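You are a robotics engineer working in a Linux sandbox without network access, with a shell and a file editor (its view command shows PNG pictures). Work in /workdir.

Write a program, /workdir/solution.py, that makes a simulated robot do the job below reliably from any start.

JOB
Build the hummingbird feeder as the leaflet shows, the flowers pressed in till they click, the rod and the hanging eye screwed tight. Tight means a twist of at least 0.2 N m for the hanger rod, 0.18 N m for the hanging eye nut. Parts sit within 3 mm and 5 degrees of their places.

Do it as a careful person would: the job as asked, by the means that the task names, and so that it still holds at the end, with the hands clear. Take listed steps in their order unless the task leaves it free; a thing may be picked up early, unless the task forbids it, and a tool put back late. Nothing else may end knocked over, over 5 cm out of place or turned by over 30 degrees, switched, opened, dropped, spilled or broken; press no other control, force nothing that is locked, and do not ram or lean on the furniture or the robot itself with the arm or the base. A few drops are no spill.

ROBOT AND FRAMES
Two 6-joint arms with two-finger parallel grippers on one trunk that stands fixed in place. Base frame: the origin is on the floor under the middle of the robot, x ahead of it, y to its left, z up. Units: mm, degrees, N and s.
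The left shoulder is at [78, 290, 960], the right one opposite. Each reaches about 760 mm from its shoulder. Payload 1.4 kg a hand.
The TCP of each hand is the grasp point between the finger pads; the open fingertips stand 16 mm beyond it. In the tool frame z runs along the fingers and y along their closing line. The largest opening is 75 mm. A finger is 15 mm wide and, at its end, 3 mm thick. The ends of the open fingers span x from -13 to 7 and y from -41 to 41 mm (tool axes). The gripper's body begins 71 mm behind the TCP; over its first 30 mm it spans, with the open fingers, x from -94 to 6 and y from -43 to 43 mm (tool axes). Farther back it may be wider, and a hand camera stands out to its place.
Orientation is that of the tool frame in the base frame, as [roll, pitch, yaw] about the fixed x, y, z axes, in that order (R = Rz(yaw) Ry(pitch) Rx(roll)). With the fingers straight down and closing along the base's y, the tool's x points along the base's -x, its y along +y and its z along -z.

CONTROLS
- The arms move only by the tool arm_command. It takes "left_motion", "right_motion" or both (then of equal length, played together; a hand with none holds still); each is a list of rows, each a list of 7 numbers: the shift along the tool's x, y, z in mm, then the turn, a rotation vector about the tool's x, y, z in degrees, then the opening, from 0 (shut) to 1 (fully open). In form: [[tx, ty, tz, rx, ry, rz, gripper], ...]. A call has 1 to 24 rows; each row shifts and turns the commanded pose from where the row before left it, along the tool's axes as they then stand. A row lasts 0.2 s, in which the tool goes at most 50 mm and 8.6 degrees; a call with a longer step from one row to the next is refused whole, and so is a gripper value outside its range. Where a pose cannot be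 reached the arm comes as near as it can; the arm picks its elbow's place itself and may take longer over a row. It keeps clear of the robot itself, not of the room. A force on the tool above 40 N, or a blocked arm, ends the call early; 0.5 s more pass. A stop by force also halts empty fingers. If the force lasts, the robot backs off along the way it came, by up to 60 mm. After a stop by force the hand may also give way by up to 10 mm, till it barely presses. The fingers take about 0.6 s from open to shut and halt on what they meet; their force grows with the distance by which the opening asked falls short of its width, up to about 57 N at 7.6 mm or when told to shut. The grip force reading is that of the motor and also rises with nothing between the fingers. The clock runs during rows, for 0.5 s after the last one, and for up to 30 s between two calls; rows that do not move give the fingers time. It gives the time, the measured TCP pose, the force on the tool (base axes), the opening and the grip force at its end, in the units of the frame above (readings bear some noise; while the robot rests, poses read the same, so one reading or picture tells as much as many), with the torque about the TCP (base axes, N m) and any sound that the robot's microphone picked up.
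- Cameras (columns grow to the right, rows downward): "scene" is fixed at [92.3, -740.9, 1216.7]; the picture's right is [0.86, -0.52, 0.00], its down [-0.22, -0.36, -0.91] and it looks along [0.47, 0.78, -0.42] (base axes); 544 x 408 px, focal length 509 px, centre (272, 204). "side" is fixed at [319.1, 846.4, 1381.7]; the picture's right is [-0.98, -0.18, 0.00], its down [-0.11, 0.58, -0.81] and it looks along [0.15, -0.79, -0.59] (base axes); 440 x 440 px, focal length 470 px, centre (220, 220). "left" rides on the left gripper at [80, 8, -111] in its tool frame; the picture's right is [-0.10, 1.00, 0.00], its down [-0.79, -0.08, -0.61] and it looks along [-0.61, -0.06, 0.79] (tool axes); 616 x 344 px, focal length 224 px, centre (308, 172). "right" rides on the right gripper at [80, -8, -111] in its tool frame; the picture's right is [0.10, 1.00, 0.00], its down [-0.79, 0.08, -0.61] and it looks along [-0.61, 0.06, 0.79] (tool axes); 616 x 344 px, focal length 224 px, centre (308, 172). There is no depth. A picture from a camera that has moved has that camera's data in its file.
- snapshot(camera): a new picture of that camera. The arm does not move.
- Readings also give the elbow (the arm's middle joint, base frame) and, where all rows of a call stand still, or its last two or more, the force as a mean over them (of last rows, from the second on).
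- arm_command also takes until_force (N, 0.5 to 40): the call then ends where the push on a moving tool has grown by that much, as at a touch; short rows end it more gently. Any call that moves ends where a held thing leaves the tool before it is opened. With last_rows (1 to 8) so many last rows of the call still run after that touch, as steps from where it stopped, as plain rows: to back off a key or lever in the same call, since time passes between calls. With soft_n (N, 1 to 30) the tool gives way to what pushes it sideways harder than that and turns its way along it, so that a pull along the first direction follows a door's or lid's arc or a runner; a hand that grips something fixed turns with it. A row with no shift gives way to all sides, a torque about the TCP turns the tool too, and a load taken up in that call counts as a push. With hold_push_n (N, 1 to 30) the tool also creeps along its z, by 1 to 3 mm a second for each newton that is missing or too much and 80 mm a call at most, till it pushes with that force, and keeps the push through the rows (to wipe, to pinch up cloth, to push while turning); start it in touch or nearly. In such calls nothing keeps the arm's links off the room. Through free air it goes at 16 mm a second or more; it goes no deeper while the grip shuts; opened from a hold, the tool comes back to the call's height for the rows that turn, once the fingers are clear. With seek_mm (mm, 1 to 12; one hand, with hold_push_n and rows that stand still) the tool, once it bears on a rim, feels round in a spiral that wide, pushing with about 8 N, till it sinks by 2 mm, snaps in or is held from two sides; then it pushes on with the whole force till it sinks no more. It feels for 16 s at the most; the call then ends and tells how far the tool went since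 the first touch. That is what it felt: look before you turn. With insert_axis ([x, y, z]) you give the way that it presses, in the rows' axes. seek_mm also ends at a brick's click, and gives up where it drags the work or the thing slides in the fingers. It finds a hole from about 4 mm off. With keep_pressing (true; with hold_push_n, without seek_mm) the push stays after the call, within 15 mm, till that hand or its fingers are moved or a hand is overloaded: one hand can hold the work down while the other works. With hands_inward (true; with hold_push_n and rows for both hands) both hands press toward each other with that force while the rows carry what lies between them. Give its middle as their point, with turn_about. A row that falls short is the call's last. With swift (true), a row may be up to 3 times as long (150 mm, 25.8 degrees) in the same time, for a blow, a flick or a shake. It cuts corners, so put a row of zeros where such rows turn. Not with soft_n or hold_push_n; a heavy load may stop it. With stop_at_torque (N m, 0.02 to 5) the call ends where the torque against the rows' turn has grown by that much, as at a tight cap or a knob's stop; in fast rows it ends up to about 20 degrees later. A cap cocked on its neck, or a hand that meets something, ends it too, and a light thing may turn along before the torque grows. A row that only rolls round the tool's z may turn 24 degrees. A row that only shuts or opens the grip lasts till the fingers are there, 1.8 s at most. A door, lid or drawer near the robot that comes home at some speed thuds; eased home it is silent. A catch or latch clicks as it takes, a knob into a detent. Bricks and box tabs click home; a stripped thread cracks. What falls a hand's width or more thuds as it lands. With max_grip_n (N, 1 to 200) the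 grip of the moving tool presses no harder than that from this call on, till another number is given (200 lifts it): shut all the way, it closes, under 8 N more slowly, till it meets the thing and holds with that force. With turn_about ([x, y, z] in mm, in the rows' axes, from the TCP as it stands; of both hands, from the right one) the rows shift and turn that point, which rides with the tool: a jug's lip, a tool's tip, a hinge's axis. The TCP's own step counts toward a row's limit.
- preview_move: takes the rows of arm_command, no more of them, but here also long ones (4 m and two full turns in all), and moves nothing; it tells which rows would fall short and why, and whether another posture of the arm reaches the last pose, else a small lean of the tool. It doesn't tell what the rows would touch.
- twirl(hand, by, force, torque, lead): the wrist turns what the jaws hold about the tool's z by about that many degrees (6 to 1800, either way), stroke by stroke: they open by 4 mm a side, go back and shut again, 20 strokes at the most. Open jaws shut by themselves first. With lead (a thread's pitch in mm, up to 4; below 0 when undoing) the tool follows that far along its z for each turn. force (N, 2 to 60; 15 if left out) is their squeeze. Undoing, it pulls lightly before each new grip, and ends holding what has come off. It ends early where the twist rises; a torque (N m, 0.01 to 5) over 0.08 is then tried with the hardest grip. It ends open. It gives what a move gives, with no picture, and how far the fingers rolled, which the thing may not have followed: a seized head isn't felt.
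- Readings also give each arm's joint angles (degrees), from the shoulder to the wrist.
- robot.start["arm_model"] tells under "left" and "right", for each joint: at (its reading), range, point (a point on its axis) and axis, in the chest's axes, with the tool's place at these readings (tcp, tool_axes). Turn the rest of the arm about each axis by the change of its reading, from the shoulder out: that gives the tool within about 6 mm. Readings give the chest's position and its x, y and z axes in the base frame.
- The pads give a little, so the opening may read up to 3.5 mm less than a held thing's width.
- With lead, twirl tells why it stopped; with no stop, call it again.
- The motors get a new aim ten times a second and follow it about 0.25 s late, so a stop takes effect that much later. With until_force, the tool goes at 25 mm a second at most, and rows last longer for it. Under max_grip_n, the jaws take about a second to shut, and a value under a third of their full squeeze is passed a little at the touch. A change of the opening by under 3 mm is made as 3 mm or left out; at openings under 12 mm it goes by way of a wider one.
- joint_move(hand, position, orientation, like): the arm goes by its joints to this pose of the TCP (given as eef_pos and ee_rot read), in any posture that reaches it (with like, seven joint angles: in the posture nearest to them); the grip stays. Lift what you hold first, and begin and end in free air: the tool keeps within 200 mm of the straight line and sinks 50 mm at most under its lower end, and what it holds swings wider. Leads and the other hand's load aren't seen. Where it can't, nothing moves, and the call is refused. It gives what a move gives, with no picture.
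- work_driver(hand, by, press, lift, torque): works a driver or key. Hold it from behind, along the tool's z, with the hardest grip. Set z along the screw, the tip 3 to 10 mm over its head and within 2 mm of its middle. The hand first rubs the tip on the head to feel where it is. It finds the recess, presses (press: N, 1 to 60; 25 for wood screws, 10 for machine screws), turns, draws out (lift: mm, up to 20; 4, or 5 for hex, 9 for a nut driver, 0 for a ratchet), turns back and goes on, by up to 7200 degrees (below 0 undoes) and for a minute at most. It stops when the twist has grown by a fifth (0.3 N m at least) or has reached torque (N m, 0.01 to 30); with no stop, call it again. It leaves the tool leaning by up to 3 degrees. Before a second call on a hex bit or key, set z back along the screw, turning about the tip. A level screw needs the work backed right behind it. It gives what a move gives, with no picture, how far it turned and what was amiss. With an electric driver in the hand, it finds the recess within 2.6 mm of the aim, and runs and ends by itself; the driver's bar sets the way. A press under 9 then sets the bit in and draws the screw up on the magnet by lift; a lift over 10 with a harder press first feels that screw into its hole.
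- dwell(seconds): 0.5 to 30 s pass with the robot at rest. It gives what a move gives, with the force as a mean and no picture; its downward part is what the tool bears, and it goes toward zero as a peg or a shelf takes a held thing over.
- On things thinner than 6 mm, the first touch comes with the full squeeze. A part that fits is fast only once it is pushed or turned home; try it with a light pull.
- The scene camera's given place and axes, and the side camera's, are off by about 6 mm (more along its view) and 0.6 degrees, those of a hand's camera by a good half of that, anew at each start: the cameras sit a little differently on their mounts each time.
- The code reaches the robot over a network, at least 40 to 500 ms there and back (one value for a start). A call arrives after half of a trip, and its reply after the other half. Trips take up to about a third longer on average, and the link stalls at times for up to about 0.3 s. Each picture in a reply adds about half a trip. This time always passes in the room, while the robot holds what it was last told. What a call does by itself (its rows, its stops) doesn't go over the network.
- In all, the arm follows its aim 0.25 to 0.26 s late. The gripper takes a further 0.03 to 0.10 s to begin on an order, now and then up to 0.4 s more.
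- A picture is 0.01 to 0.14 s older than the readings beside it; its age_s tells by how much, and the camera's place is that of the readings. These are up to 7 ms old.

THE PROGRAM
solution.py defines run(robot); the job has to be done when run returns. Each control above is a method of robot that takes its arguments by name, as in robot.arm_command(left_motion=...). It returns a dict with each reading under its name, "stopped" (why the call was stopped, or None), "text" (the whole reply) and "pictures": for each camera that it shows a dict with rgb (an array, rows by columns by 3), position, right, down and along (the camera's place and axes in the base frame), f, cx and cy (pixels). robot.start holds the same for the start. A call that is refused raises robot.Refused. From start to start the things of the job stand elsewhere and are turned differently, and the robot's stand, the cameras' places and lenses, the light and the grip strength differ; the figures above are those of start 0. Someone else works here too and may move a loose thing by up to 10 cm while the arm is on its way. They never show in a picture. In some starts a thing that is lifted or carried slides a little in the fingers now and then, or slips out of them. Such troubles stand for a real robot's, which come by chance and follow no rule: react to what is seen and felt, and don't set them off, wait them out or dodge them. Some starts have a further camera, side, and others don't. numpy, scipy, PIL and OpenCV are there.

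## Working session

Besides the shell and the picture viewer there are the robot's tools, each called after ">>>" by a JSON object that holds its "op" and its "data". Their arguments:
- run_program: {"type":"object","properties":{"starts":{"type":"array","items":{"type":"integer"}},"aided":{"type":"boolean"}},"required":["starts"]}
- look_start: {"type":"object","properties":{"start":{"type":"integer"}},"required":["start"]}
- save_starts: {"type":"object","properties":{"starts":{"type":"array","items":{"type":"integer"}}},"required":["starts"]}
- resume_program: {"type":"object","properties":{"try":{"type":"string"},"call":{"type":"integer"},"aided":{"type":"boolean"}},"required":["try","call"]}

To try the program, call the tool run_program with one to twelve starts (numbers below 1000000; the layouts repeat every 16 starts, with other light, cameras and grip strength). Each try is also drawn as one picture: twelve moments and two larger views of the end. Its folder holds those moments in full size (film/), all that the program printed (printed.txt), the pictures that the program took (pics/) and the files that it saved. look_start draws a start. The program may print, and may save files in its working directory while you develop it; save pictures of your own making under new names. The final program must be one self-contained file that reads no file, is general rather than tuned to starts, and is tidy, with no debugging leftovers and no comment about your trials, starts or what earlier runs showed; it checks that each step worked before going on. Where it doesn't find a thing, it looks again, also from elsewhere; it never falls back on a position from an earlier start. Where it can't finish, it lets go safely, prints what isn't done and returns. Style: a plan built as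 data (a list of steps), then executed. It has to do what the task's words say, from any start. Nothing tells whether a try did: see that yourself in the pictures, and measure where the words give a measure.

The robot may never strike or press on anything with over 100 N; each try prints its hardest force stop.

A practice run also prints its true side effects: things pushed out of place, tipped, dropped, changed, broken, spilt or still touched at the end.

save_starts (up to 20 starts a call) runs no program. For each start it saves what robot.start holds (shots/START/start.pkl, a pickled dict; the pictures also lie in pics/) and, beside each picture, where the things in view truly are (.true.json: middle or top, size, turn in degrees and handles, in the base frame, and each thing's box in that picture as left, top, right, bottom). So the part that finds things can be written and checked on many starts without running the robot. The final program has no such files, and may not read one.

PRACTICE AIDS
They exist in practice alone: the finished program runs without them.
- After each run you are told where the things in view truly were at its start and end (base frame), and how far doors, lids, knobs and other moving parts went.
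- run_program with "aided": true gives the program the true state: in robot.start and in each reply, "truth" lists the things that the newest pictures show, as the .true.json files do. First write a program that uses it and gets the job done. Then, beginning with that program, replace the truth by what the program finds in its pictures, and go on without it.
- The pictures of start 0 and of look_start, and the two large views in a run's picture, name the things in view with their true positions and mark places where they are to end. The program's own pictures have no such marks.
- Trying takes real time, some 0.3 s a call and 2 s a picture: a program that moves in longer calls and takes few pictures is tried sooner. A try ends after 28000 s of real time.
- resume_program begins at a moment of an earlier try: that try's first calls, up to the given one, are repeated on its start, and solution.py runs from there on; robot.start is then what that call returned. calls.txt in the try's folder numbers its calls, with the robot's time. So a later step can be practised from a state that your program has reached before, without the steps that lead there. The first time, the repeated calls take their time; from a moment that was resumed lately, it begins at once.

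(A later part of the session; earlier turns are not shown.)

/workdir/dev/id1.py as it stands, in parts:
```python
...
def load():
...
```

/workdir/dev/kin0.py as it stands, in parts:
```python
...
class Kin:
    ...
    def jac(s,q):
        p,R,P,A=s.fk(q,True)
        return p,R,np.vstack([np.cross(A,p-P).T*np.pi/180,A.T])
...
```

```bash
cd /workdir; wc -l dev/*.py; cat dev/kin0.py; cat dev/xlib.py
```

```text
   18 dev/an1.py
   17 dev/cal0.py
   85 dev/cal1.py
  111 dev/cal2.py
   10 dev/cal3.py
  116 dev/cal3r.py
   29 dev/cal4.py
   17 dev/cal5.py
   35 dev/id1.py
   28 dev/id2.py
   48 dev/kin0.py
   15 dev/mos.py
    8 dev/show2.py
   90 dev/v0.py
   39 dev/x1.py
   40 dev/x2.py
   33 dev/xlib.py
  739 total
import numpy as np, pickle
from scipy.spatial.transform import Rotation as Rot
def rot(v): return Rot.from_rotvec(v,degrees=True).as_matrix()
class Kin:
    def __init__(s,start,h):
        m=start['arm_model'][h]; keep=[0,1,3,4,5,6]
        c=np.array(start['chest position'],float)
        s.q0=np.array(m['at'])[keep]; s.pt=np.array(m['point'])[keep]+c
        s.ax=np.array(m['axis'])[keep]; s.ax/=np.linalg.norm(s.ax,axis=1)[:,None]
        s.lim=np.array(m['range'])[keep]; s.p0=np.array(m['tcp'])+c
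        u,_,vt=np.linalg.svd(np.array(m['tool_axes']).T); s.R0=u@vt
    def fk(s,q,full=False):
        R=np.eye(3);t=np.zeros(3);P=[];A=[]
        for i in range(6):
            P.append(R@s.pt[i]+t);A.append(R@s.ax[i])
            Ri=rot(s.ax[i]*(q[i]-s.q0[i])); t=t+R@(s.pt[i]-Ri@s.pt[i]); R=R@Ri
        p=R@s.p0+t
        if full: return p,R@s.R0,np.array(P),np.array(A)
        return p,R@s.R0
    def jac(s,q):
        p,R,P,A=s.fk(q,True)
        return p,R,np.vstack([np.cross(A,p-P).T*np.pi/180,A.T])
    def ik(s,p,R,q=None,lim=True):
        q=(s.q0 if q is None else np.array(q,float)).copy()
        for _ in range(60):
            pp,RR,J=s.jac(q); e=np.r_[p-pp,Rot.from_matrix(R@RR.T).as_rotvec(degrees=True)]
            if np.abs(e).max()<1e-3: break
            d=np.linalg.solve(J.T@J+1e-3*np.eye(6),J.T@e); d*=min(1,20/np.abs(d).max()); q+=d
            if lim: q=np.clip(q,s.lim[:,0],s.lim[:,1])
        return q,np.abs(e).max()
if __name__=='__main__':
    st=pickle.load(open('/workdir/shots/0/start.pkl','rb'))
    k=Kin(st,'left')
    p,R,P,A=k.fk(np.array([0,0,90,90,90,0.]),True); np.set_printoptions(precision=2,suppress=True)
    print(p,R,P,A,sep='\n')
    D=np.diag([-1.,1,-1])
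    for pitch in (0,10,20,30):
      for yaw in (0,60,90,115):
        if pitch and yaw: continue
        out=[]
        for z in (750,800,850,900,930,950,960,970,980,1000,1020):
            q=k.q0; best=None
            for r in range(250,720,5):
                q2,e=k.ik(np.array([60+r,300,z]),rot([0,-pitch,0])@rot([0,0,yaw])@D,q)
                if e<0.1: best=r;q=q2
                elif best: break
            out.append((z,best))
        print(pitch,yaw,out)
import numpy as np, time, pickle, os
from scipy.spatial.transform import Rotation as Rot
def rot(v): return Rot.from_rotvec(np.array(v,float),degrees=True).as_matrix()
def pose(r,h): return np.array(r[h+'_eef_pos'],float), Rot.from_euler('xyz',r[h+'_ee_rot'],degrees=True).as_matrix()
DOWN=np.diag([-1.,1,-1])
def ori(az,pitch,roll=0): return rot([0,0,az])@rot([0,-pitch,0])@rot([0,0,roll])@DOWN
def azim(h,p): return np.degrees(np.arctan2(p[1]-(300 if h=='left' else -300),p[0]-60))
def rows_to(p0,R0,p1,R1,g,step=40,ast=7):
    rv=Rot.from_matrix(R0.T@R1).as_rotvec(degrees=True)
    n=int(max(1,np.ceil(np.linalg.norm(p1-p0)/step),np.ceil(np.linalg.norm(rv)/ast)))
    rows=[];R=R0
    for i in range(n):
        rows.append([*map(float,R.T@(p1-p0)/n),*map(float,rv/n),g]); R=R@rot(rv/n)
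    return rows
class X:
    def __init__(s,robot):
        s.robot=robot; s.r=robot.start; s.cmd={h:pose(s.r,h) for h in ('left','right')}; s.g={'left':1.,'right':1.}; s.log=[('start',None,robot.start)]; s.t=time.time()
    def note(s,kind,h,r):
        s.log.append((kind,{k:(v[0].copy(),v[1].copy()) for k,v in s.cmd.items()},r))
        if h:
            s.r=r; p,R=pose(r,h); c=s.cmd[h]
            print(kind,h,'t',r['time'],'real',round(time.time()-s.t,1),'p',p,'e',np.round(p-c[0],1),np.round(Rot.from_matrix(R@c[1].T).as_rotvec(degrees=True),1),'F',r[h+'_contact_force'],'q',r[h+'_joint angles'],'w',r[h+'_grip_width'],r['stopped'] or '')
    def go(s,h,p,R=None,g=None,step=40,**kw):
        p=np.array(p,float); R=s.cmd[h][1] if R is None else R
        if g is not None: s.g[h]=g
        rows=rows_to(*s.cmd[h],p,R,s.g[h],step); s.cmd[h]=(p,R)
        for i in range(0,len(rows),24): r=s.robot.arm_command(**{h+'_motion':rows[i:i+24]},**kw)
        s.note('go',h,r); return r
    def dwell(s,h,t):
        r=s.robot.dwell(seconds=t); s.note('dwell',h,r); return r
    def snap(s,c):
        r=s.robot.snapshot(camera=c); s.note('snap',None,r); return r['pictures'][c]
    def save(s): pickle.dump(s.log,open('log.pkl','wb'))
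```

```bash
cd /workdir; cat dev/v0.py; cat dev/x2.py; cat dev/mos.py; cat dev/cal0.py
```

```text
import numpy as np, cv2
from scipy.spatial.transform import Rotation as Rot
def rot(v): return Rot.from_rotvec(np.array(v,float),degrees=True).as_matrix()
def unit(v): return v/(np.linalg.norm(v,axis=-1,keepdims=True)+1e-12)
def frame(p=(0,0,0),R=np.eye(3)):
    T=np.eye(4);T[:3,:3]=R;T[:3,3]=p;return T
def inv(T): return frame(-T[:3,:3].T@T[:3,3],T[:3,:3].T)
def put(T,P): return np.asarray(P,float)@T[:3,:3].T+T[:3,3]
def ramp(x,a,b): return np.clip((x-a)/(b-a),0,1)
def colours(c):
    r,g,b=c[...,0],c[...,1],c[...,2]; s=r+g+b+30
    hue=(g-b)/(np.maximum(r-b,0)+6)
    return dict(red=ramp(hue,0.36,0.2)*ramp(r-g,18,36),
      green=ramp((g-r)/s,0.0,0.06),
      yellow=ramp((g-b)/(r+10),0.42,0.55)*ramp(hue,0.62,0.74)*ramp((g-r)/s,0.05,0.02),
      white=ramp(b/(np.maximum(r,g)+5),0.62,0.76)*ramp(s,150,260),
      brass=ramp((0.42*r-14-b)/(r+20),0.0,0.1)*ramp(hue,0.2,0.33))
class View:
    def __init__(s,pic):
        s.img=pic['rgb'].astype(np.float32); s.f=pic['f']; s.c=np.array([pic['cx'],pic['cy']])-0.5
        u,_,vt=np.linalg.svd(np.array([pic['right'],pic['down'],pic['along']]).T)
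        s.T=frame(pic['position'],u@vt); s.T0=s.T.copy(); s.free=None
    def pix(s,Pc): return s.c+s.f*Pc[...,:2]/np.maximum(Pc[...,2:],1)
    def project(s,P): return s.pix(put(inv(s.T),P))
    def ray(s,uv): return unit(np.concatenate([(np.asarray(uv,float)-s.c)/s.f,np.ones(np.shape(uv)[:-1]+(1,))],-1))@s.T[:3,:3].T
    def on_plane(s,uv,z):
        d=s.ray(uv); return s.T[:3,3]+d*((z-s.T[2,3])/d[...,2:])
    def sample(s,uv,img=None):
        uv=uv.astype(np.float32); sh=uv.shape[:-1]; uv=uv.reshape(sh[0],-1,2)
        o=cv2.remap(s.img if img is None else img,uv,None,cv2.INTER_CUBIC if img is None else cv2.INTER_LINEAR,borderMode=cv2.BORDER_CONSTANT)
        return o.reshape(sh+o.shape[2:])
def blocked(profile,eye,P,beyond=False):
    """Whether the turned solid lies between the eye and each point (or anywhere on the ray)."""
    a=np.asarray(profile,float)[:,:2]; b=np.roll(a,-1,0); dr,dz=(b-a).T; d=P-eye
    dz=np.where(np.abs(dz)<1e-3,1e-3,dz); k=dr/dz
    r0=a[:,0]+k*(eye[2]-a[:,1]); r1=k*d[:,2:]
    A=(d[:,:2]**2).sum(1)[:,None]-r1**2; B=(d[:,:2]@eye[:2])[:,None]-r0*r1; C=eye[:2]@eye[:2]-r0**2
    D=B*B-A*C; root=np.sqrt(np.maximum(D,0)); A=np.where(np.abs(A)<1e-9,1e-9,A); hit=np.zeros(len(P),bool)
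    end=np.inf if beyond else 1-1.0/np.linalg.norm(d,axis=1)[:,None]
    for t in ((-B-root)/A,(-B+root)/A):
        u=(eye[2]+t*d[:,2:]-a[:,1])/dz
        hit|=((D>0)&(u>=0)&(u<=1)&(t>0)&(t<end)).any(1)
    return hit
def circle(r,z,n,c=(0,0)):
    a=np.arange(n)*2*np.pi/n; e=np.stack([np.cos(a),np.sin(a),0*a],1)
    return r*e+[c[0],c[1],z],e,np.stack([-e[:,1],e[:,0],0*a],1)
def turned_outline(profile,eye,step):
    """Points, tangents and outward directions of a turned solid's contours (profile runs anticlockwise in r, z)."""
    a=np.asarray(profile,float); b=np.roll(a,-1,0); t=b-a; L=np.linalg.norm(t,axis=1); n=np.stack([t[:,1],-t[:,0]],1)/L[:,None]
    P,T,O,I=[],[],[],[]; d=np.hypot(*eye[:2])+1e-6; az=np.arctan2(eye[1],eye[0])
    for i in range(len(a)):
        m=n[i-1]
        if a[i,0]>0.5 and m[0]*n[i,1]-m[1]*n[i,0]>0:
            p,e,tg=circle(*a[i],max(10,int(2*np.pi*a[i,0]/step))); w=eye-p; h=(w*e).sum(1)
            edge=(m[0]*h+m[1]*w[:,2]>0)!=(n[i,0]*h+n[i,1]*w[:,2]>0); o=m+n[i]
            P.append(p[edge]);T.append(tg[edge]);O.append(e[edge]*o[0]+[0,0,o[1]]);I.append(np.full(edge.sum(),i))
        if n[i,0]>0.05 and L[i]>step*0.7:
            c=(a[i,0]*n[i,0]-n[i,1]*(eye[2]-a[i,1]))/(n[i,0]*d)
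            if abs(c)<1:
                k=int(L[i]/step)+1; q=a[i]+t[i]*((np.arange(k)+.5)/k)[:,None]
                for f in (az+np.arccos(c),az-np.arccos(c)):
                    e=np.array([np.cos(f),np.sin(f),0]); z=np.array([0,0,1.])
                    P.append(q[:,:1]*e+q[:,1:]*z);T.append(np.tile(t[i,0]*e+t[i,1]*z,(k,1))/L[i]);O.append(np.tile(n[i,0]*e+n[i,1]*z,(k,1)));I.append(np.full(k,i+100))
    return [np.concatenate(x) for x in (P,T,O,I)]
def tube_outline(P,T,r,eye):
    o=unit(np.cross(T,eye-P)); return np.r_[P+r*o,P-r*o],np.r_[T,T],np.r_[o,-o]
def line(a,b,step):
    a,b=np.array(a,float),np.array(b,float); k=int(np.linalg.norm(b-a)/step)+1
    return a+(b-a)*((np.arange(k)+.5)/k)[:,None],np.tile(unit(b-a),(k,1))
def edges(view,Pc,Tc,Oc,colour,reach):
    """Offsets (px) along the outline's normals to where the colour ends; returns uv, normal, offset, weight."""
    uv=view.pix(Pc); t=unit(view.pix(Pc+0.1*Tc)-uv); n=np.stack([-t[:,1],t[:,0]],1)
    n*=np.sign(((view.pix(Pc+0.1*Oc)-uv)*n).sum(1))[:,None]
    s=np.arange(-reach-2.5,reach+2.6,0.5); g=uv[:,None]+s[None,:,None]*n[:,None]
    c=(view.sample(g+0.7*t[:,None])+view.sample(g-0.7*t[:,None]))/2
    gr=np.linalg.norm(c[:,2:]-c[:,:-2],axis=2); gr=np.pad(gr,((0,0),(1,1)))
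    k=np.arange(5,len(s)-5); peak=(gr[:,k]>=gr[:,k-1])&(gr[:,k]>gr[:,k+1])
    if colour=='any': fit=ramp(gr[:,k],4,25)
    elif colour=='dark':
        v=np.log(np.maximum(c.sum(2),0)+40); fit=ramp(v[:,k+3]-v[:,k-3],0.05,0.4)
    else:
        m=colours(c)[colour]; fit=np.maximum(m[:,k-3],m[:,k-4])-np.minimum(m[:,k+3],m[:,k+4])
    sc=peak*np.maximum(fit,0)*(gr[:,k]/(gr[:,k]+15))*np.exp(-0.5*(s[k]/reach)**2)
    j=sc.argmax(1); i=np.arange(len(j)); kk=k[j]; a,b,cc=gr[i,kk-1],gr[i,kk],gr[i,kk+1]
    off=s[kk]+0.25*(a-cc)/np.minimum(a-2*b+cc,-1e-6)
    H,W=view.img.shape[:2]; e=uv+off[:,None]*n
    ok=(Pc[:,2]>20)&(uv[:,0]>3)&(uv[:,0]<W-4)&(uv[:,1]>3)&(uv[:,1]<H-4)
    if view.free is not None: ok&=(view.sample(uv[:,None],view.free)[:,0]>.5)&(view.sample(e[:,None],view.free)[:,0]>.5)
    w=np.where(sc[i,j]>0.08,np.clip(fit[i,j],0,1),0)*ok
    return uv,n,np.where(w>0,off,0),w,ok
def run(robot):
    st=robot.start; H=('left','right'); K={h:Kin(st,h) for h in H}; log=[('start',None,st)]
    rng=np.random.default_rng(int(abs(st['left_eef_pos'][0]*10+st['right_eef_pos'][1]*1000)))
    cmd={h:pose(st,h) for h in H}; qc={h:K[h].q0.copy() for h in H}; S={'r':st}
    def meas(h): return np.array(S['r'][h+'_joint angles'])[[0,1,3,4,5,6]]
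    def play(Q,g=1.):
        a={}
        for h in H:
            rows=[]; p,R=cmd[h]
            for q in Q[h]:
                p1,R1=K[h].fk(q); rows.append([*map(float,R.T@(p1-p)),*map(float,Rot.from_matrix(R.T@R1).as_rotvec(degrees=True)),g]); p,R=p1,R1
            cmd[h]=(p,R); qc[h]=np.array(Q[h][-1]); a[h+'_motion']=rows
        S['r']=robot.arm_command(swift=True,**a); log.append(('play',Q,S['r']))
    def big(t,g=1.,hold=2):
        Q={}; q1={}
        for h,sg in zip(H,(1,-1)):
            p=[t[0],sg*t[1],t[2]]; q1[h]=K[h].ik(np.array(p),ori(azim(h,p),t[3]),qc[h])[0]
        n=int(max(np.abs(q1[h]-qc[h]).max() for h in H)/9)+2
        for h in H: Q[h]=[qc[h]+(q1[h]-qc[h])*min(1,(i+1)/n) for i in range(n+hold)]
        play(Q,g)
    def snap(cs):
        for c in cs: log.append(('snap',None,robot.snapshot(camera=c)))
    def wiggle(n):
        for _ in range(n):
            Q={}; nh=rng.integers(1,4); relax=rng.random()<.7
            for h in H:
                u=rng.random(6); d=np.where(u<.15,0,np.where(u<.65,rng.uniform(.05,.5,6),rng.uniform(.5,2,6)))*rng.choice([-1,1],6)
                f=np.array([.5,1.3,1.1,.8,.5,.8])*rng.uniform(.4,1.5,6); q=meas(h)
                d=np.where(abs(q-base[h])>2,-np.sign(q-base[h])*abs(d),d)
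                Q[h]=[q+d+np.sign(d)*f]*nh+([q+d] if relax else [])
            play(Q)
            if rng.random()<.15: play({h:[qc[h]] for h in H})
    big((390,270,1000,5),hold=4); snap(('left','right','scene'))
    base=dict(qc); wiggle(12)
    big((550,270,990,22),hold=4); snap(H)
    base=dict(qc); wiggle(12)
    big((520,130,985,25),g=0.,hold=4); snap(H)
    big((400,170,985,12),g=0.35,hold=4); snap(H)
    base=dict(qc); wiggle(10)
    pickle.dump(log,open('log.pkl','wb'))
import sys
from PIL import Image, ImageDraw
def mosaic(ims,cols,out,labels=None):
    W=max(i.size[0] for i in ims);H=max(i.size[1] for i in ims)
    o=Image.new('RGB',(W*cols,H*((len(ims)+cols-1)//cols)))
    for k,i in enumerate(ims):
        o.paste(i,((k%cols)*W,(k//cols)*H))
        if labels: ImageDraw.Draw(o).text(((k%cols)*W+3,(k//cols)*H+3),str(labels[k]),fill=(0,255,255))
    o.save(out)
def crops(lst,out,cols=3,size=420,flip=True):
    ims=[]
    for f,cx,cy,w in lst:
        i=Image.open(f).crop((cx-w//2,cy-w//2,cx+w//2,cy+w//2)).resize((size,size),Image.BICUBIC)
        ims.append(i.rotate(180) if flip else i)
    mosaic(ims,cols,out)
from v0 import *
import pickle,json
from PIL import Image
def truth(s):
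    th={}
    for c in ['scene','side','left','right']:
        for t in json.load(open(f'/workdir/shots/{s}/pics/000_{c}.true.json'))['things']: th[(t['name'],tuple(t['centre']))]=t
    return list(th.values())
if __name__=='__main__':
    ims=[]
    for f in ['../runs/004_start16/pics/013_left.png','../runs/004_start16/pics/034_left.png','../runs/004_start16/pics/059_right.png','../shots/2/pics/000_scene.png','../shots/10/pics/000_left.png','../shots/15/pics/000_left.png','../shots/3/pics/000_scene.png','../shots/4/pics/000_scene.png','../shots/12/pics/000_right.png']:
        a=np.array(Image.open(f).convert('RGB')).astype(np.float32); m=colours(cv2.GaussianBlur(a,(0,0),0.7))
        o=a*0.25
        for k,col in dict(red=(255,0,0),green=(0,255,0),yellow=(255,255,0),white=(200,200,255),brass=(255,0,255)).items():
            o=o*(1-m[k][...,None])+m[k][...,None]*np.array(col)
        ims.append(Image.fromarray(o.astype(np.uint8)))
    from mos import *; mosaic(ims,3,'/tmp/c.png')
```

```bash
cd /workdir; cat dev/cal3r.py | head -70; cat dev/cal5.py; cat dev/cal4.py; cat dev/id1.py dev/id2.py
```

```text
import cal1
from cal1 import *
from scipy.spatial import cKDTree
D=dict(cR=66.5,cZ0=6,cZ1=10,cSk=65,cB=11.5,cH=42,cHr=4.3,cZh=10,cC=3.6,cZt=28,
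 rR=72.5,rB=11.5,rZ=30,rT=1.,rC=3.5,rZt=44, gR=83.5,gT=3,gZ=3,gH=17,gHi=12,gS=2.3,gSz=4,gZt=16,
 bR=63,bZ=34,bF=55,bS=3,bRi=60,bP=7.5,bPz=36, uR=26,uF=24,uZ=28,uRi=23,uP=7.5,uPz=27,uC=3.4, fC=9.3,fP=5.7,fZ=22.5,fH=3.5,fPz=22,
 dK=13,dK0=2,dK1=10,dS=4,dC=13,dCz=80,dCt=2,dU=3,dT=139, nK=12,nK0=4,nK1=13,nN=7,nR=10,nT=2,nZ=27,nH=3 )
def outline(name,eye,step,D):
    out=[]
    def sor(prof,col,occ=()):
        P,T,O,I=turned_outline(prof,eye,step)
        k=~blocked(prof,eye,P+0.3*O,True)
        for o in occ: k&=~blocked(o,eye,P+0.3*O,True)
        out.append((P[k],T[k],O[k],col))
    def hole(r,z,c,col,prof=None,n=12,sg=-1,up=2.5):
        P,e,T=circle(r,z,n,c); k=np.ones(len(P),bool) if prof is None else ~blocked(prof,eye,P+[0,0,up])
        out.append((P[k],T[k],sg*e[k],col))
    def tube(P,T,r,col,occ=()):
        P,T,O=tube_outline(P,T,r,eye); k=np.ones(len(P),bool)
        for o in occ: k&=~blocked(o,eye,P+0.3*O,True)
        out.append((P[k],T[k],O[k],col))
    if name=='feeder cover':
        prof=[(0,0),(D['cSk'],0),(D['cSk'],D['cZ0']),(D['cR'],D['cZ0']),(D['cR'],D['cZ1']),(D['cB'],D['cZ1']+.01),(D['cB'],D['cZt']),(0,D['cZt'])]
        sor(prof,'red')
        for a in np.radians([0,90,180,270]): hole(D['cHr'],D['cZh'],D['cH']*np.array([np.cos(a),np.sin(a)]),'any',prof)
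        hole(D['cC'],D['cZt'],(0,0),'any'); hole(D['cB'],D['cZt'],(0,0),'any',n=16,sg=1)
    if name=='feeder rain roof':
        sor([(0,0),(D['rR'],0),(D['rR'],D['rT']),(D['rB'],D['rZ']),(D['rB'],D['rZt']),(0,D['rZt'])],'red'); hole(D['rC'],D['rZt'],(0,0),'any')
    if name=='perch ring':
        hub=[(0,0),(D['gH'],0),(D['gH'],D['gZt']),(0,D['gZt'])]
        P,e,T=circle(D['gR'],D['gZ'],int(500/step)); tube(P,T,D['gT'],'green',[hub])
        for a in np.radians([45,135,225,315]):
            e=np.array([np.cos(a),np.sin(a),0]); P,T=line(22*e+[0,0,D['gSz']],76*e+[0,0,D['gSz']],step); tube(P,T,D['gS'],'green',[hub])
        sor(hub,'green'); hole(D['gHi'],D['gZt'],(0,0),'any',n=20)
    if name=='nectar basin':
        P,e,T=circle(D['bR'],D['bZ'],int(390/step)); out.append((P,T,e,'white'))
        P,T=line((0,0,42),(0,0,64),step); tube(P,T,D['bS'],'any')
        prof=[(0,0),(D['bF'],0),(D['bR'],D['bZ']),(0,D['bZ'])]; P,T,O,I=turned_outline(prof,eye,step); k=I!=2; out.append((P[k],T[k],O[k],'any'))
    if name=='ant moat cup':
        sor([(0,0),(D['uF'],0),(D['uR'],D['uZ']),(0,D['uZ'])],'green'); hole(D['uRi'],D['uZ'],(0,0),'any',n=24); hole(D['uC'],D['uPz'],(0,0),'any');hole(D['uP'],D['uPz'],(0,0),'any',sg=1)
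    if name=='flower port':
        hole(D['fH'],D['fZ'],(0,0),'yellow')
        for a in np.radians(np.arange(6)*60+PH):
            u=np.array([np.cos(a),np.sin(a),0]); P,e,T=circle(D['fP'],D['fPz'],24,D['fC']*u[:2]); k=(e@u>0.3)&((e@(eye*[1,1,0]))<0.3*np.hypot(*eye[:2])); out.append((P[k],T[k],e[k],'yellow'))
    if name=='hanger rod':
        prof=[(0,D['dK0']),(D['dK'],D['dK0']),(D['dK'],D['dK1']),(8,D['dK1']),(D['dS'],D['dK1']+6),(D['dS'],D['dCz']-D['dCt']-4),(D['dC'],D['dCz']-D['dCt']),(D['dC'],D['dCz']),(D['dU'],D['dCz']),(D['dU'],D['dT']),(0,D['dT'])]
        sor(prof,'any')
    if name=='hanging eye nut':
        prof=[(0,0),(D['nN'],0),(D['nN'],D['nK0']),(D['nK'],D['nK0']),(D['nK'],D['nK1']),(0,D['nK1'])]
        sor(prof,'any'); P,e,T=circle(D['nR'],0,24); P=P[:,[0,2,1]]+[0,0,D['nZ']]; T=T[:,[0,2,1]]; k=P[:,2]>21; tube(P[k],T[k],D['nT'],'any',[prof])
        if eye[2]<-60: hole(D['nH'],0,(0,0),'any')
    return out
PH=30
cal1.outline=outline
def things(s):
    th=cal1.things(s)
    for t in truth(s):
        if 'nut' in t['name']:
            R=rot([0,0,t['yaw']])@NR; th.append((t['name'],frame(np.array(t['centre'])-19.5*R[:,2],R)))
    return th
NR=rot([0,0,-82-4])@rot([0,90,0])@rot([0,0,90])
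def finger_free(v,h):
    poly=np.zeros(v.img.shape[:2],np.uint8); P=np.array([(252,135),(252,266),(296,266),(296,240),(355,240),(355,125),(372,125),(485,240),(450,344),(165,344),(128,245),(238,135)])
    if h=='right': P=P*[-1,1]+[616,0]
    cv2.fillPoly(poly,[P],1); return 1-poly.astype(np.float32)
def pts(v,th,D,only=None):
    o={}
    for k,(name,T) in enumerate(th):
        if only and name!=only: continue
        C=inv(v.T)@T
s=open('cal4.py').read()
s=s[:s.index("        for mode in")]+'''
        if run[-1]=='0' and h=='right': data=data[:7]+data[9:]
        dirs=[];prev=K.q0;sg=np.zeros(6)
        for q,_,_ in data: sg=np.where(abs(q-prev)>1.2,np.sign(q-prev),sg); dirs.append(sg); prev=q
        for mode in ('j f b','j f b B','j f b l','j f b g','j f g'):
            def f(x):
                r=[]
                for (q,Tt,Tr),sg in zip(data,dirs):
                    q2=q+x[6:12]+x[12:18]*grav(q)+x[24:30]*sg*('l' in mode)+x[30:36]*(q-[0,35,95,35,90,0])/50*('g' in mode)
                    e=vec(inv(mat(np.r_[x[18:21]*('b' in mode),x[21:24]*('B' in mode)])@frame(*K.fk(q2))@mat(x[:6]))@Tt); r.append(e*[1,1,1,3,3,3])
                return np.r_[np.concatenate(r),x*np.r_[[.1]*3,[1]*3,[.15]*6,[1]*6,[.03]*3,[.3]*3,[.5]*6,[.3]*6]]
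            s=least_squares(f,np.zeros(36),loss='soft_l1'); e=s.fun[:-36].reshape(-1,6)/[1,1,1,3,3,3]; x=s.x.round(1)
            np.set_printoptions(precision=2,floatmode='maxprec')
            print(run[4:],h[0],mode,'rms',e.std(0),'tool',x[:6],'j',x[6:12],'f',s.x[13:16],'b',x[18:21],*[x[a:b] for m,a,b in (('B',21,24),('l',24,30),('g',30,36)) if m in mode])
'''
exec(s)
from cal3r import *
from scipy.optimize import least_squares
np.set_printoptions(precision=2,suppress=True,linewidth=200,floatmode='fixed')
res,th,D=pickle.load(open('cams3.pkl','rb'))
def vec(T): return np.r_[T[:3,3],Rot.from_matrix(T[:3,:3]).as_rotvec(degrees=True)]
def mat(x): return frame(x[:3],rot(x[3:]))
MOUNT={}
for run in res:
    st=pickle.load(open(f'/workdir/runs/{run}/log.pkl','rb'))[0][2]
    for h in ('left','right'):
        K=Kin(st,h); p=st['pictures'][h]; Tt=frame(st[h+'_eef_pos'],Rot.from_euler('xyz',st[h+'_ee_rot'],degrees=True).as_matrix()); M=inv(Tt)@View(p).T0
        data=[]
        for c,v,last in res[run]:
            if c!=h: continue
            Tr=v.T0@inv(M); q,_=K.ik(Tr[:3,3],Tr[:3,:3],np.array(last[h+'_joint angles'])[[0,1,3,4,5,6]],False); data.append((q,v.T@inv(M),Tr))
        def grav(q):
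            p,R,P,A=K.fk(q,True); cm=[(P[1]+P[2])/2,(P[2]+P[3])/2,P[3],P[4],(P[5]+p)/2+R@[-20,0,-30]]; ms=[1.5,1.,.45,.4,.7]
            return np.array([sum(A[j]@np.cross(cm[i]-P[j],[0,0,-9.8e-3*ms[i]]) for i in range(max(j-1,0),5)) for j in range(6)])
        for mode in ('tool','joint','tool+joint','tool+joint+flex'):
            def f(x):
                r=[]
                for q,Tt,Tr in data:
                    q2=q+x[6:12]*('joint' in mode)+x[12:18]*grav(q)*('flex' in mode)
                    e=vec(inv(frame(*K.fk(q2))@mat(x[:6]*('tool' in mode)))@Tt); r.append(e*[1,1,1,3,3,3])
                return np.r_[np.concatenate(r),x*0.1]
            s=least_squares(f,np.zeros(18),loss='soft_l1'); e=s.fun[:-18].reshape(-1,6)/[1,1,1,3,3,3]
            print(run,h,mode,'rms',e.std(0),'x',s.x[:6] if 'tool' in mode else '',s.x[6:12] if 'joint' in mode else '',s.x[12:] if 'flex' in mode else '')
        if run[-1]=='6':
            for (q,Tt,Tr),ee in zip(data,e): print('   ',q.round(0),ee)
from kin0 import *
import glob
np.set_printoptions(precision=2,suppress=True,linewidth=200,floatmode='fixed')
def load():
    out=[]
    for run in sorted(glob.glob('/workdir/runs/005_*')):
        L=pickle.load(open(run+'/log.pkl','rb')); st=L[0][2]
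        for h in ('left','right'):
            K=Kin(st,h); seq=[]
            def meas(r):
                q=np.array(r[h+'_joint angles'])[[0,1,3,4,5,6]]; p,R,J=K.jac(q)
                e=np.r_[r[h+'_eef_pos']-p,Rot.from_matrix(Rot.from_euler('xyz',r[h+'_ee_rot'],degrees=True).as_matrix()@R.T).as_rotvec(degrees=True)]
                W=np.array([.3]*3+[1]*3)[:,None]; return q+np.linalg.solve((W*J).T@(W*J)+np.eye(6),(W*J).T@(W[:,0]*e))
            for kind,Q,r in L[1:]:
                if kind=='play': seq.append((np.array(Q[h]),meas(r),r['time'],r['stopped']))
            out.append((run[14:],h,K,seq))
    return out
if __name__=='__main__':
    data=load(); pickle.dump([(a,b,d) for a,b,c,d in data],open('id.pkl','wb'))
    import cv2
    im=np.full((2*330,3*500,3),255,np.uint8)
    for a,h,K,seq in data:
        print(a,h,[s[3] for s in seq if s[3]],np.median([s[2]-p[2]-.2*len(s[0]) for p,s in zip(seq,seq[1:])]).round(2),end=' | ')
        for p,s in zip(seq,seq[1:]):
            Q=s[0]
            if len(Q)>4 or len(Q)<2: continue
            relax=not np.allclose(Q[-1],Q[0]); nh=len(Q)-relax
            for j in range(6):
                x=Q[0][j]-p[1][j]; y=s[1][j]-p[1][j]
                col=[(255,0,0),(0,160,0),(0,0,255)][nh-1] if relax else (0,0,0)
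                cv2.circle(im,(int(j%3*500+250+x*70),int(j//3*330+165-y*70)),2,col,-1)
    for j in range(6):
        for g in range(-3,4): cv2.line(im,(j%3*500+250+g*70,j//3*330+10),(j%3*500+250+g*70,j//3*330+320),(200,200,200))
        for g in range(-2,3): cv2.line(im,(j%3*500+20,j//3*330+165+g*70),(j%3*500+480,j//3*330+165+g*70),(200,200,200))
    cv2.imwrite('/tmp/c.png',im[...,::-1])
import pickle,numpy as np
from scipy.optimize import least_squares
np.set_printoptions(precision=2,suppress=True,linewidth=200,floatmode='fixed')
data=pickle.load(open('id.pkl','rb'))
dt=0.025
def pack(seq):
    C=[];q0=[];q1=[];g=[];k=0;N=[]
    for p,s in zip(seq,seq[1:]):
        Q=s[0]
        if len(Q)>4: k+=1; continue
        t=np.arange(0,1.7,dt); kn=np.r_[0,0.2*np.arange(1,len(Q)+1)]; V=np.vstack([p[0][-1],Q])
        C.append(np.stack([np.interp(t-0.1,kn,V[:,j]) for j in range(6)],1)); q0.append(p[1]); q1.append(s[1]); g.append(min(k,2)); N.append(t<0.2*len(Q)+0.55)
    return map(np.array,(C,q0,q1,g,N))
def sim(C,q,N,f,b,tau):
    q=q.copy()
    for i in range(C.shape[1]):
        e=C[:,i]-q+b; q+=N[:,i]*np.sign(e)*np.maximum(abs(e)-f,0)*min(1,dt/tau)
    return q
if __name__=='__main__':
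  R={}
  for a,h,seq in data:
    C,q0,q1,g,N=pack(seq); o=[]
    for j in range(6):
        fn=lambda x: np.r_[sim(C[:,:,j],q0[:,j],N,x[0]+x[5:8][g],x[1]+x[8:11][g],abs(x[2]))-q1[:,j],0.3*x[3:],0.3*(x[2]-.12)]
        s=least_squares(fn,np.r_[.6,0,.12,np.zeros(8)]); o.append((s.x[0],s.x[1],s.x[2],s.fun[:len(g)].std())); R[a,h,j]=s.fun[:len(g)]
    o=np.array(o); print(a[4:],h[0],'f',o[:,0],'b',o[:,1],'tau',o[:,2],'res',o[:,3])
  a,h,seq=data[0]
  for p,s in list(zip(seq,seq[1:]))[:16]: print(len(s[0]),(s[0][0]-p[1])[:4],(s[0][-1]-p[1])[:4],(s[1]-p[1])[:4])
```

>>> {"op": "look_start", "data": {"start": 0}}

```text
time: 0.0
left_eef_pos: [300.6, 143.7, 966.3]
left_ee_rot: [-179.4, -0.3, 179.6]
left_contact_force: [-0.7, 0.2, -0.2]
left_ft_torque: [-0.01, -0.02, 0.03]
left_grip_width: 74.9
left_finger_force: 0.0
left_joint angles: [28.5, 11.6, 0.0, 95.0, 73.4, 89.3, 28.0]
left_elbow: [123.9, 264.8, 1219.1]
right_eef_pos: [304.0, -132.4, 966.2]
right_ee_rot: [179.4, -0.4, -179.3]
right_contact_force: [0.7, 0.3, -0.7]
right_ft_torque: [0.01, -0.01, 0.01]
right_grip_width: 74.9
right_finger_force: 0.1
right_joint angles: [30.0, 13.5, 0.0, 92.6, 73.9, 89.3, 29.3]
right_elbow: [131.2, -259.0, 1216.9]
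chest position: [0.0, 0.1, 959.9]
chest axes: [[1.0, -0.0004, 0.0], [0.0004, 1.0, 0.0], [0.0, 0.0, 1.0]]
pictures: runs/006_start0/pics/000_scene.png, runs/006_start0/pics/000_right.png, runs/006_start0/pics/000_left.png, runs/006_start0/pics/000_side.png
```

View /workdir/runs/006_start0/pics/000_scene.png

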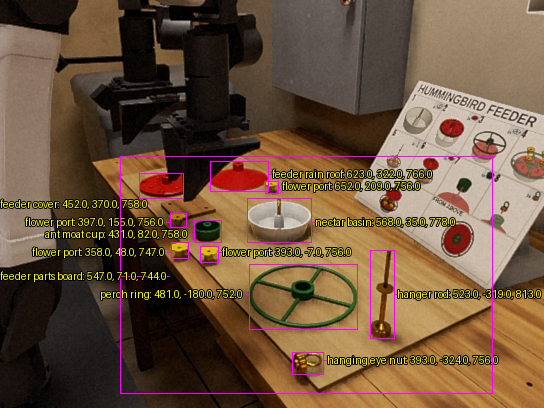

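```bash
cd /workdir; ls; ls dev runs; python3 -c "
import json
print(open('shots/0/pics/000_scene.true.json').read()[:2500])"
```

```text
dev
pics
runs
shots
solution.py
start0
dev:
an1.py
cal0.py
cal1.py
cal2.py
cal3.py
cal3r.py
cal4.py
cal5.py
cams.pkl
cams2.pkl
cams3.pkl
id.pkl
id1.py
id2.py
kin0.py
mos.py
show2.py
v0.py
x1.py
x2.py
xlib.py

runs:
002_start7
003_start0
004_start0
004_start16
005_start1
005_start10
005_start11
005_start12
005_start15
005_start2
005_start3
005_start5
005_start6
005_start7
006_start0
{"time_s": 0.0, "things": [{"name": "nectar basin", "centre": [568.0, 35.0, 778.0], "size": [126.0, 126.0, 68.0], "yaw": 52.0, "tilt": 0, "foot_top_z": [744.0, 812.0], "box": [247, 198, 311, 242]}, {"name": "feeder cover", "centre": [452.0, 370.0, 758.0], "size": [133.0, 133.0, 28.0], "yaw": -79.0, "tilt": 0, "foot_top_z": [744.0, 772.0], "box": [139, 173, 183, 198]}, {"name": "perch ring", "centre": [481.0, -180.0, 752.0], "size": [173.0, 173.0, 16.0], "yaw": -101.0, "tilt": 0, "foot_top_z": [744.0, 760.0], "box": [249, 264, 357, 329]}, {"name": "feeder rain roof", "centre": [623.0, 322.0, 766.0], "size": [145.0, 145.0, 44.0], "yaw": -89.0, "tilt": 0, "foot_top_z": [744.0, 788.0], "box": [210, 161, 268, 191]}, {"name": "ant moat cup", "centre": [431.0, 82.0, 758.0], "size": [52.0, 52.0, 28.0], "yaw": -99.0, "tilt": 0, "foot_top_z": [744.0, 772.0], "box": [194, 220, 221, 242]}, {"name": "hanger rod", "centre": [523.0, -319.0, 813.0], "size": [27.0, 27.0, 139.0], "yaw": -89.0, "tilt": 0, "foot_top_z": [744.0, 883.0], "box": [370, 250, 394, 338]}, {"name": "hanging eye nut", "centre": [393.0, -324.0, 756.0], "size": [28.0, 24.0, 39.0], "yaw": 82.0, "tilt": 90, "foot_top_z": [744.0, 768.0], "box": [292, 352, 323, 374]}, {"name": "flower port", "centre": [397.0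, 155.0, 756.0], "size": [30.0, 30.0, 23.0], "yaw": 115.0, "tilt": 0, "foot_top_z": [744.0, 767.0], "box": [170, 213, 186, 227]}, {"name": "flower port", "centre": [393.0, -7.0, 756.0], "size": [30.0, 30.0, 23.0], "yaw": -157.0, "tilt": 0, "foot_top_z": [744.0, 767.0], "box": [200, 246, 218, 262]}, {"name": "flower port", "centre": [358.0, 48.0, 747.0], "size": [30.0, 30.0, 23.0], "yaw": -88.0, "tilt": 0, "foot_top_z": [735.0, 758.0], "box": [171, 242, 188, 258]}, {"name": "flower port", "centre": [652.0, 209.0, 756.0], "size": [30.0, 30.0, 23.0], "yaw": -156.0, "tilt": 0, "foot_top_z": [744.0, 767.0], "box": [265, 181, 278, 193]}, {"name": "feeder parts board", "centre": [547.0, 71.0, 744.0], "size": [860.0, 340.0, 18.0], "yaw": -89.0, "tilt": 0, "foot_top_z": [735.0, 753.0], "box": [120, 156, 492, 393]}]}
```

```bash
cd /workdir/dev; cat > id3.py <<'E'
from kin0 import *
import glob
np.set_printoptions(precision=3,suppress=True,linewidth=200,floatmode='fixed')
for run in sorted(glob.glob('/workdir/runs/005_*'))[:4]:
    L=pickle.load(open(run+'/log.pkl','rb')); st=L[0][2]
    for h in ('left','right'):
        K=Kin(st,h); X=[];Y=[]
        for kind,Q,r in L[1:]:
            if kind!='play': continue
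            q=np.array(r[h+'_joint angles'])[[0,1,3,4,5,6]]; p,R,J=K.jac(q)
            tau=J[:3].T@np.array(r[h+'_contact_force'])*180/np.pi/1000+J[3:].T@np.array(r[h+'_ft_torque'])
            X.append(np.array(Q[h][-1])-q);Y.append(tau)
        X=np.array(X);Y=np.array(Y);o=[]
        for j in range(6):
            A=np.c_[X[:,j],np.ones(len(X))]; c=np.linalg.lstsq(A,Y[:,j],rcond=None)[0]; o.append((*c,(A@c-Y[:,j]).std(),X[:,j].std()))
        o=np.array(o); print(run[14:],h,'k',o[:,0],'c',o[:,1],'res',o[:,2],'sx',o[:,3])
print(r['text'])
E
python3 id3.py; timeout 500 python3 cal5.py 2>&1 | grep "j f b B"
```

```text
005_start1 left k [-0.433  0.056 -0.548 -0.144  0.019 -0.057] c [ 0.027 -0.012 -0.183 -0.142 -0.008  0.005] res [0.251 0.371 0.399 0.433 0.100 0.030] sx [0.187 0.814 0.685 0.474 0.390 0.431]
005_start1 right k [-0.188  0.185 -0.700  0.095 -0.038 -0.039] c [ 0.048  0.214  0.072  0.084 -0.016  0.003] res [0.189 0.295 0.445 0.489 0.087 0.028] sx [0.240 0.753 0.559 0.533 0.413 0.496]
005_start10 left k [-0.194  0.143 -0.380 -0.488 -0.045 -0.068] c [ 0.013  0.088 -0.060 -0.100 -0.002  0.006] res [0.210 0.330 0.551 0.413 0.088 0.026] sx [0.234 0.647 0.435 0.472 0.450 0.410]
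005_start10 right k [-0.470  0.135 -0.845  0.232  0.016 -0.055] c [-0.022  0.139 -0.007  0.102  0.001 -0.002] res [0.176 0.397 0.470 0.510 0.078 0.033] sx [0.211 0.777 0.556 0.525 0.425 0.448]
005_start11 left k [-0.117  0.092 -0.322  0.009 -0.002 -0.059] c [ 0.025  0.174  0.198  0.120 -0.003 -0.001] res [0.211 0.337 0.550 0.500 0.094 0.032] sx [0.305 0.875 0.790 0.529 0.456 0.484]
005_start11 right k [-0.191  0.120 -0.537 -0.150 -0.044 -0.028] c [-0.004 -0.040 -0.225 -0.241  0.007  0.008] res [0.201 0.443 0.639 0.582 0.089 0.034] sx [0.306 0.799 0.633 0.550 0.439 0.507]
005_start12 left k [-0.107 -0.058 -0.324 -0.273  0.006 -0.037] c [ 0.078  0.138  0.153  0.014 -0.035  0.008] res [0.185 0.384 0.565 0.507 0.077 0.027] sx [0.199 0.787 0.637 0.539 0.394 0.401]
005_start12 right k [-0.082  0.238 -1.016 -0.339 -0.103 -0.065] c [ 0.007  0.096 -0.058  0.085 -0.004 -0.001] res [0.195 0.412 0.374 0.529 0.082 0.033] sx [0.225 0.801 0.571 0.505 0.485 0.447]
time: 53.8
left_eef_pos: [396.1, 165.0, 976.6]
left_ee_rot: [-179.5, 9.5, 157.2]
left_contact_force: [0.4, -0.3, 0.5]
left_ft_torque: [-0.01, -0.01, 0.05]
left_grip_width: 75.0
left_finger_force: 0.0
left_joint angles: [21.7, 20.9, 0.0, 79.7, 70.0, 89.4, -1.0]
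left_elbow: [166.0, 258.3, 1207.0]
right_eef_pos: [398.7, -178.0, 969.2]
right_ee_rot: [180.0, 9.1, -160.9]
right_contact_force: [0.5, 0.5, 0.2]
right_ft_torque: [0.0, 0.01, -0.02]
right_grip_width: 74.6
right_finger_force: 0.1
right_joint angles: [19.8, 20.7, 0.0, 81.6, 68.6, 90.1, 0.7]
right_elbow: [166.8, -261.9, 1207.0]
left joints allow a turn about the tool's z of: [120.0, -120.0]
right joints allow a turn about the tool's z of: [120.0, -120.0]
chest position: [-0.1, 0.0, 960.0]
chest axes: [[1.0, 0.0, 0.0], [0.0, 1.0, 0.0], [0.0, 0.0, 1.0]]
start16 l j f b B rms [0.51 1.14 0.63 0.07 0.14 0.13] tool [-1.2  4.7 -2.7  0.1  0.   0. ] j [-0.2  0.2  0.2  1.6  1.6 -1.9] f [0.03 0.03 0.54] b [21.  -1.5 -3.9] [-0.  -0.9 -0.9]
start16 r j f b B rms [0.45 0.69 0.49 0.11 0.1  0.19] tool [ 2.4 -2.6 -1.9  0.6  0.2  0.1] j [-0.9  0.9 -0.3  0.9 -0.6  6. ] f [ 0.01 -0.07  0.56] b [ 9.4  3.1 -0.7] [ 0.3 -0.5  0.3]
start0 l j f b B rms [0.42 0.92 0.62 0.07 0.11 0.11] tool [-1.3  0.8  0.5 -0.   0.1  0. ] j [-0.2  0.8 -0.2  1.6  1.7 -2. ] f [0.01 0.05 0.43] b [22.  -1.8 -3.8] [-0.1 -1.  -1. ]
start0 r j f b B rms [3.28 4.77 0.62 1.24 1.28 1.62] tool [-5.9  1.3 -0.4  0.   0.3  0.1] j [-0.5  1.2 -0.1  0.5 -0.4  5.8] f [-0.05 -0.17  0.3 ] b [ 2.9 -3.1 -5.5] [-0.1 -0.2 -0. ]
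```

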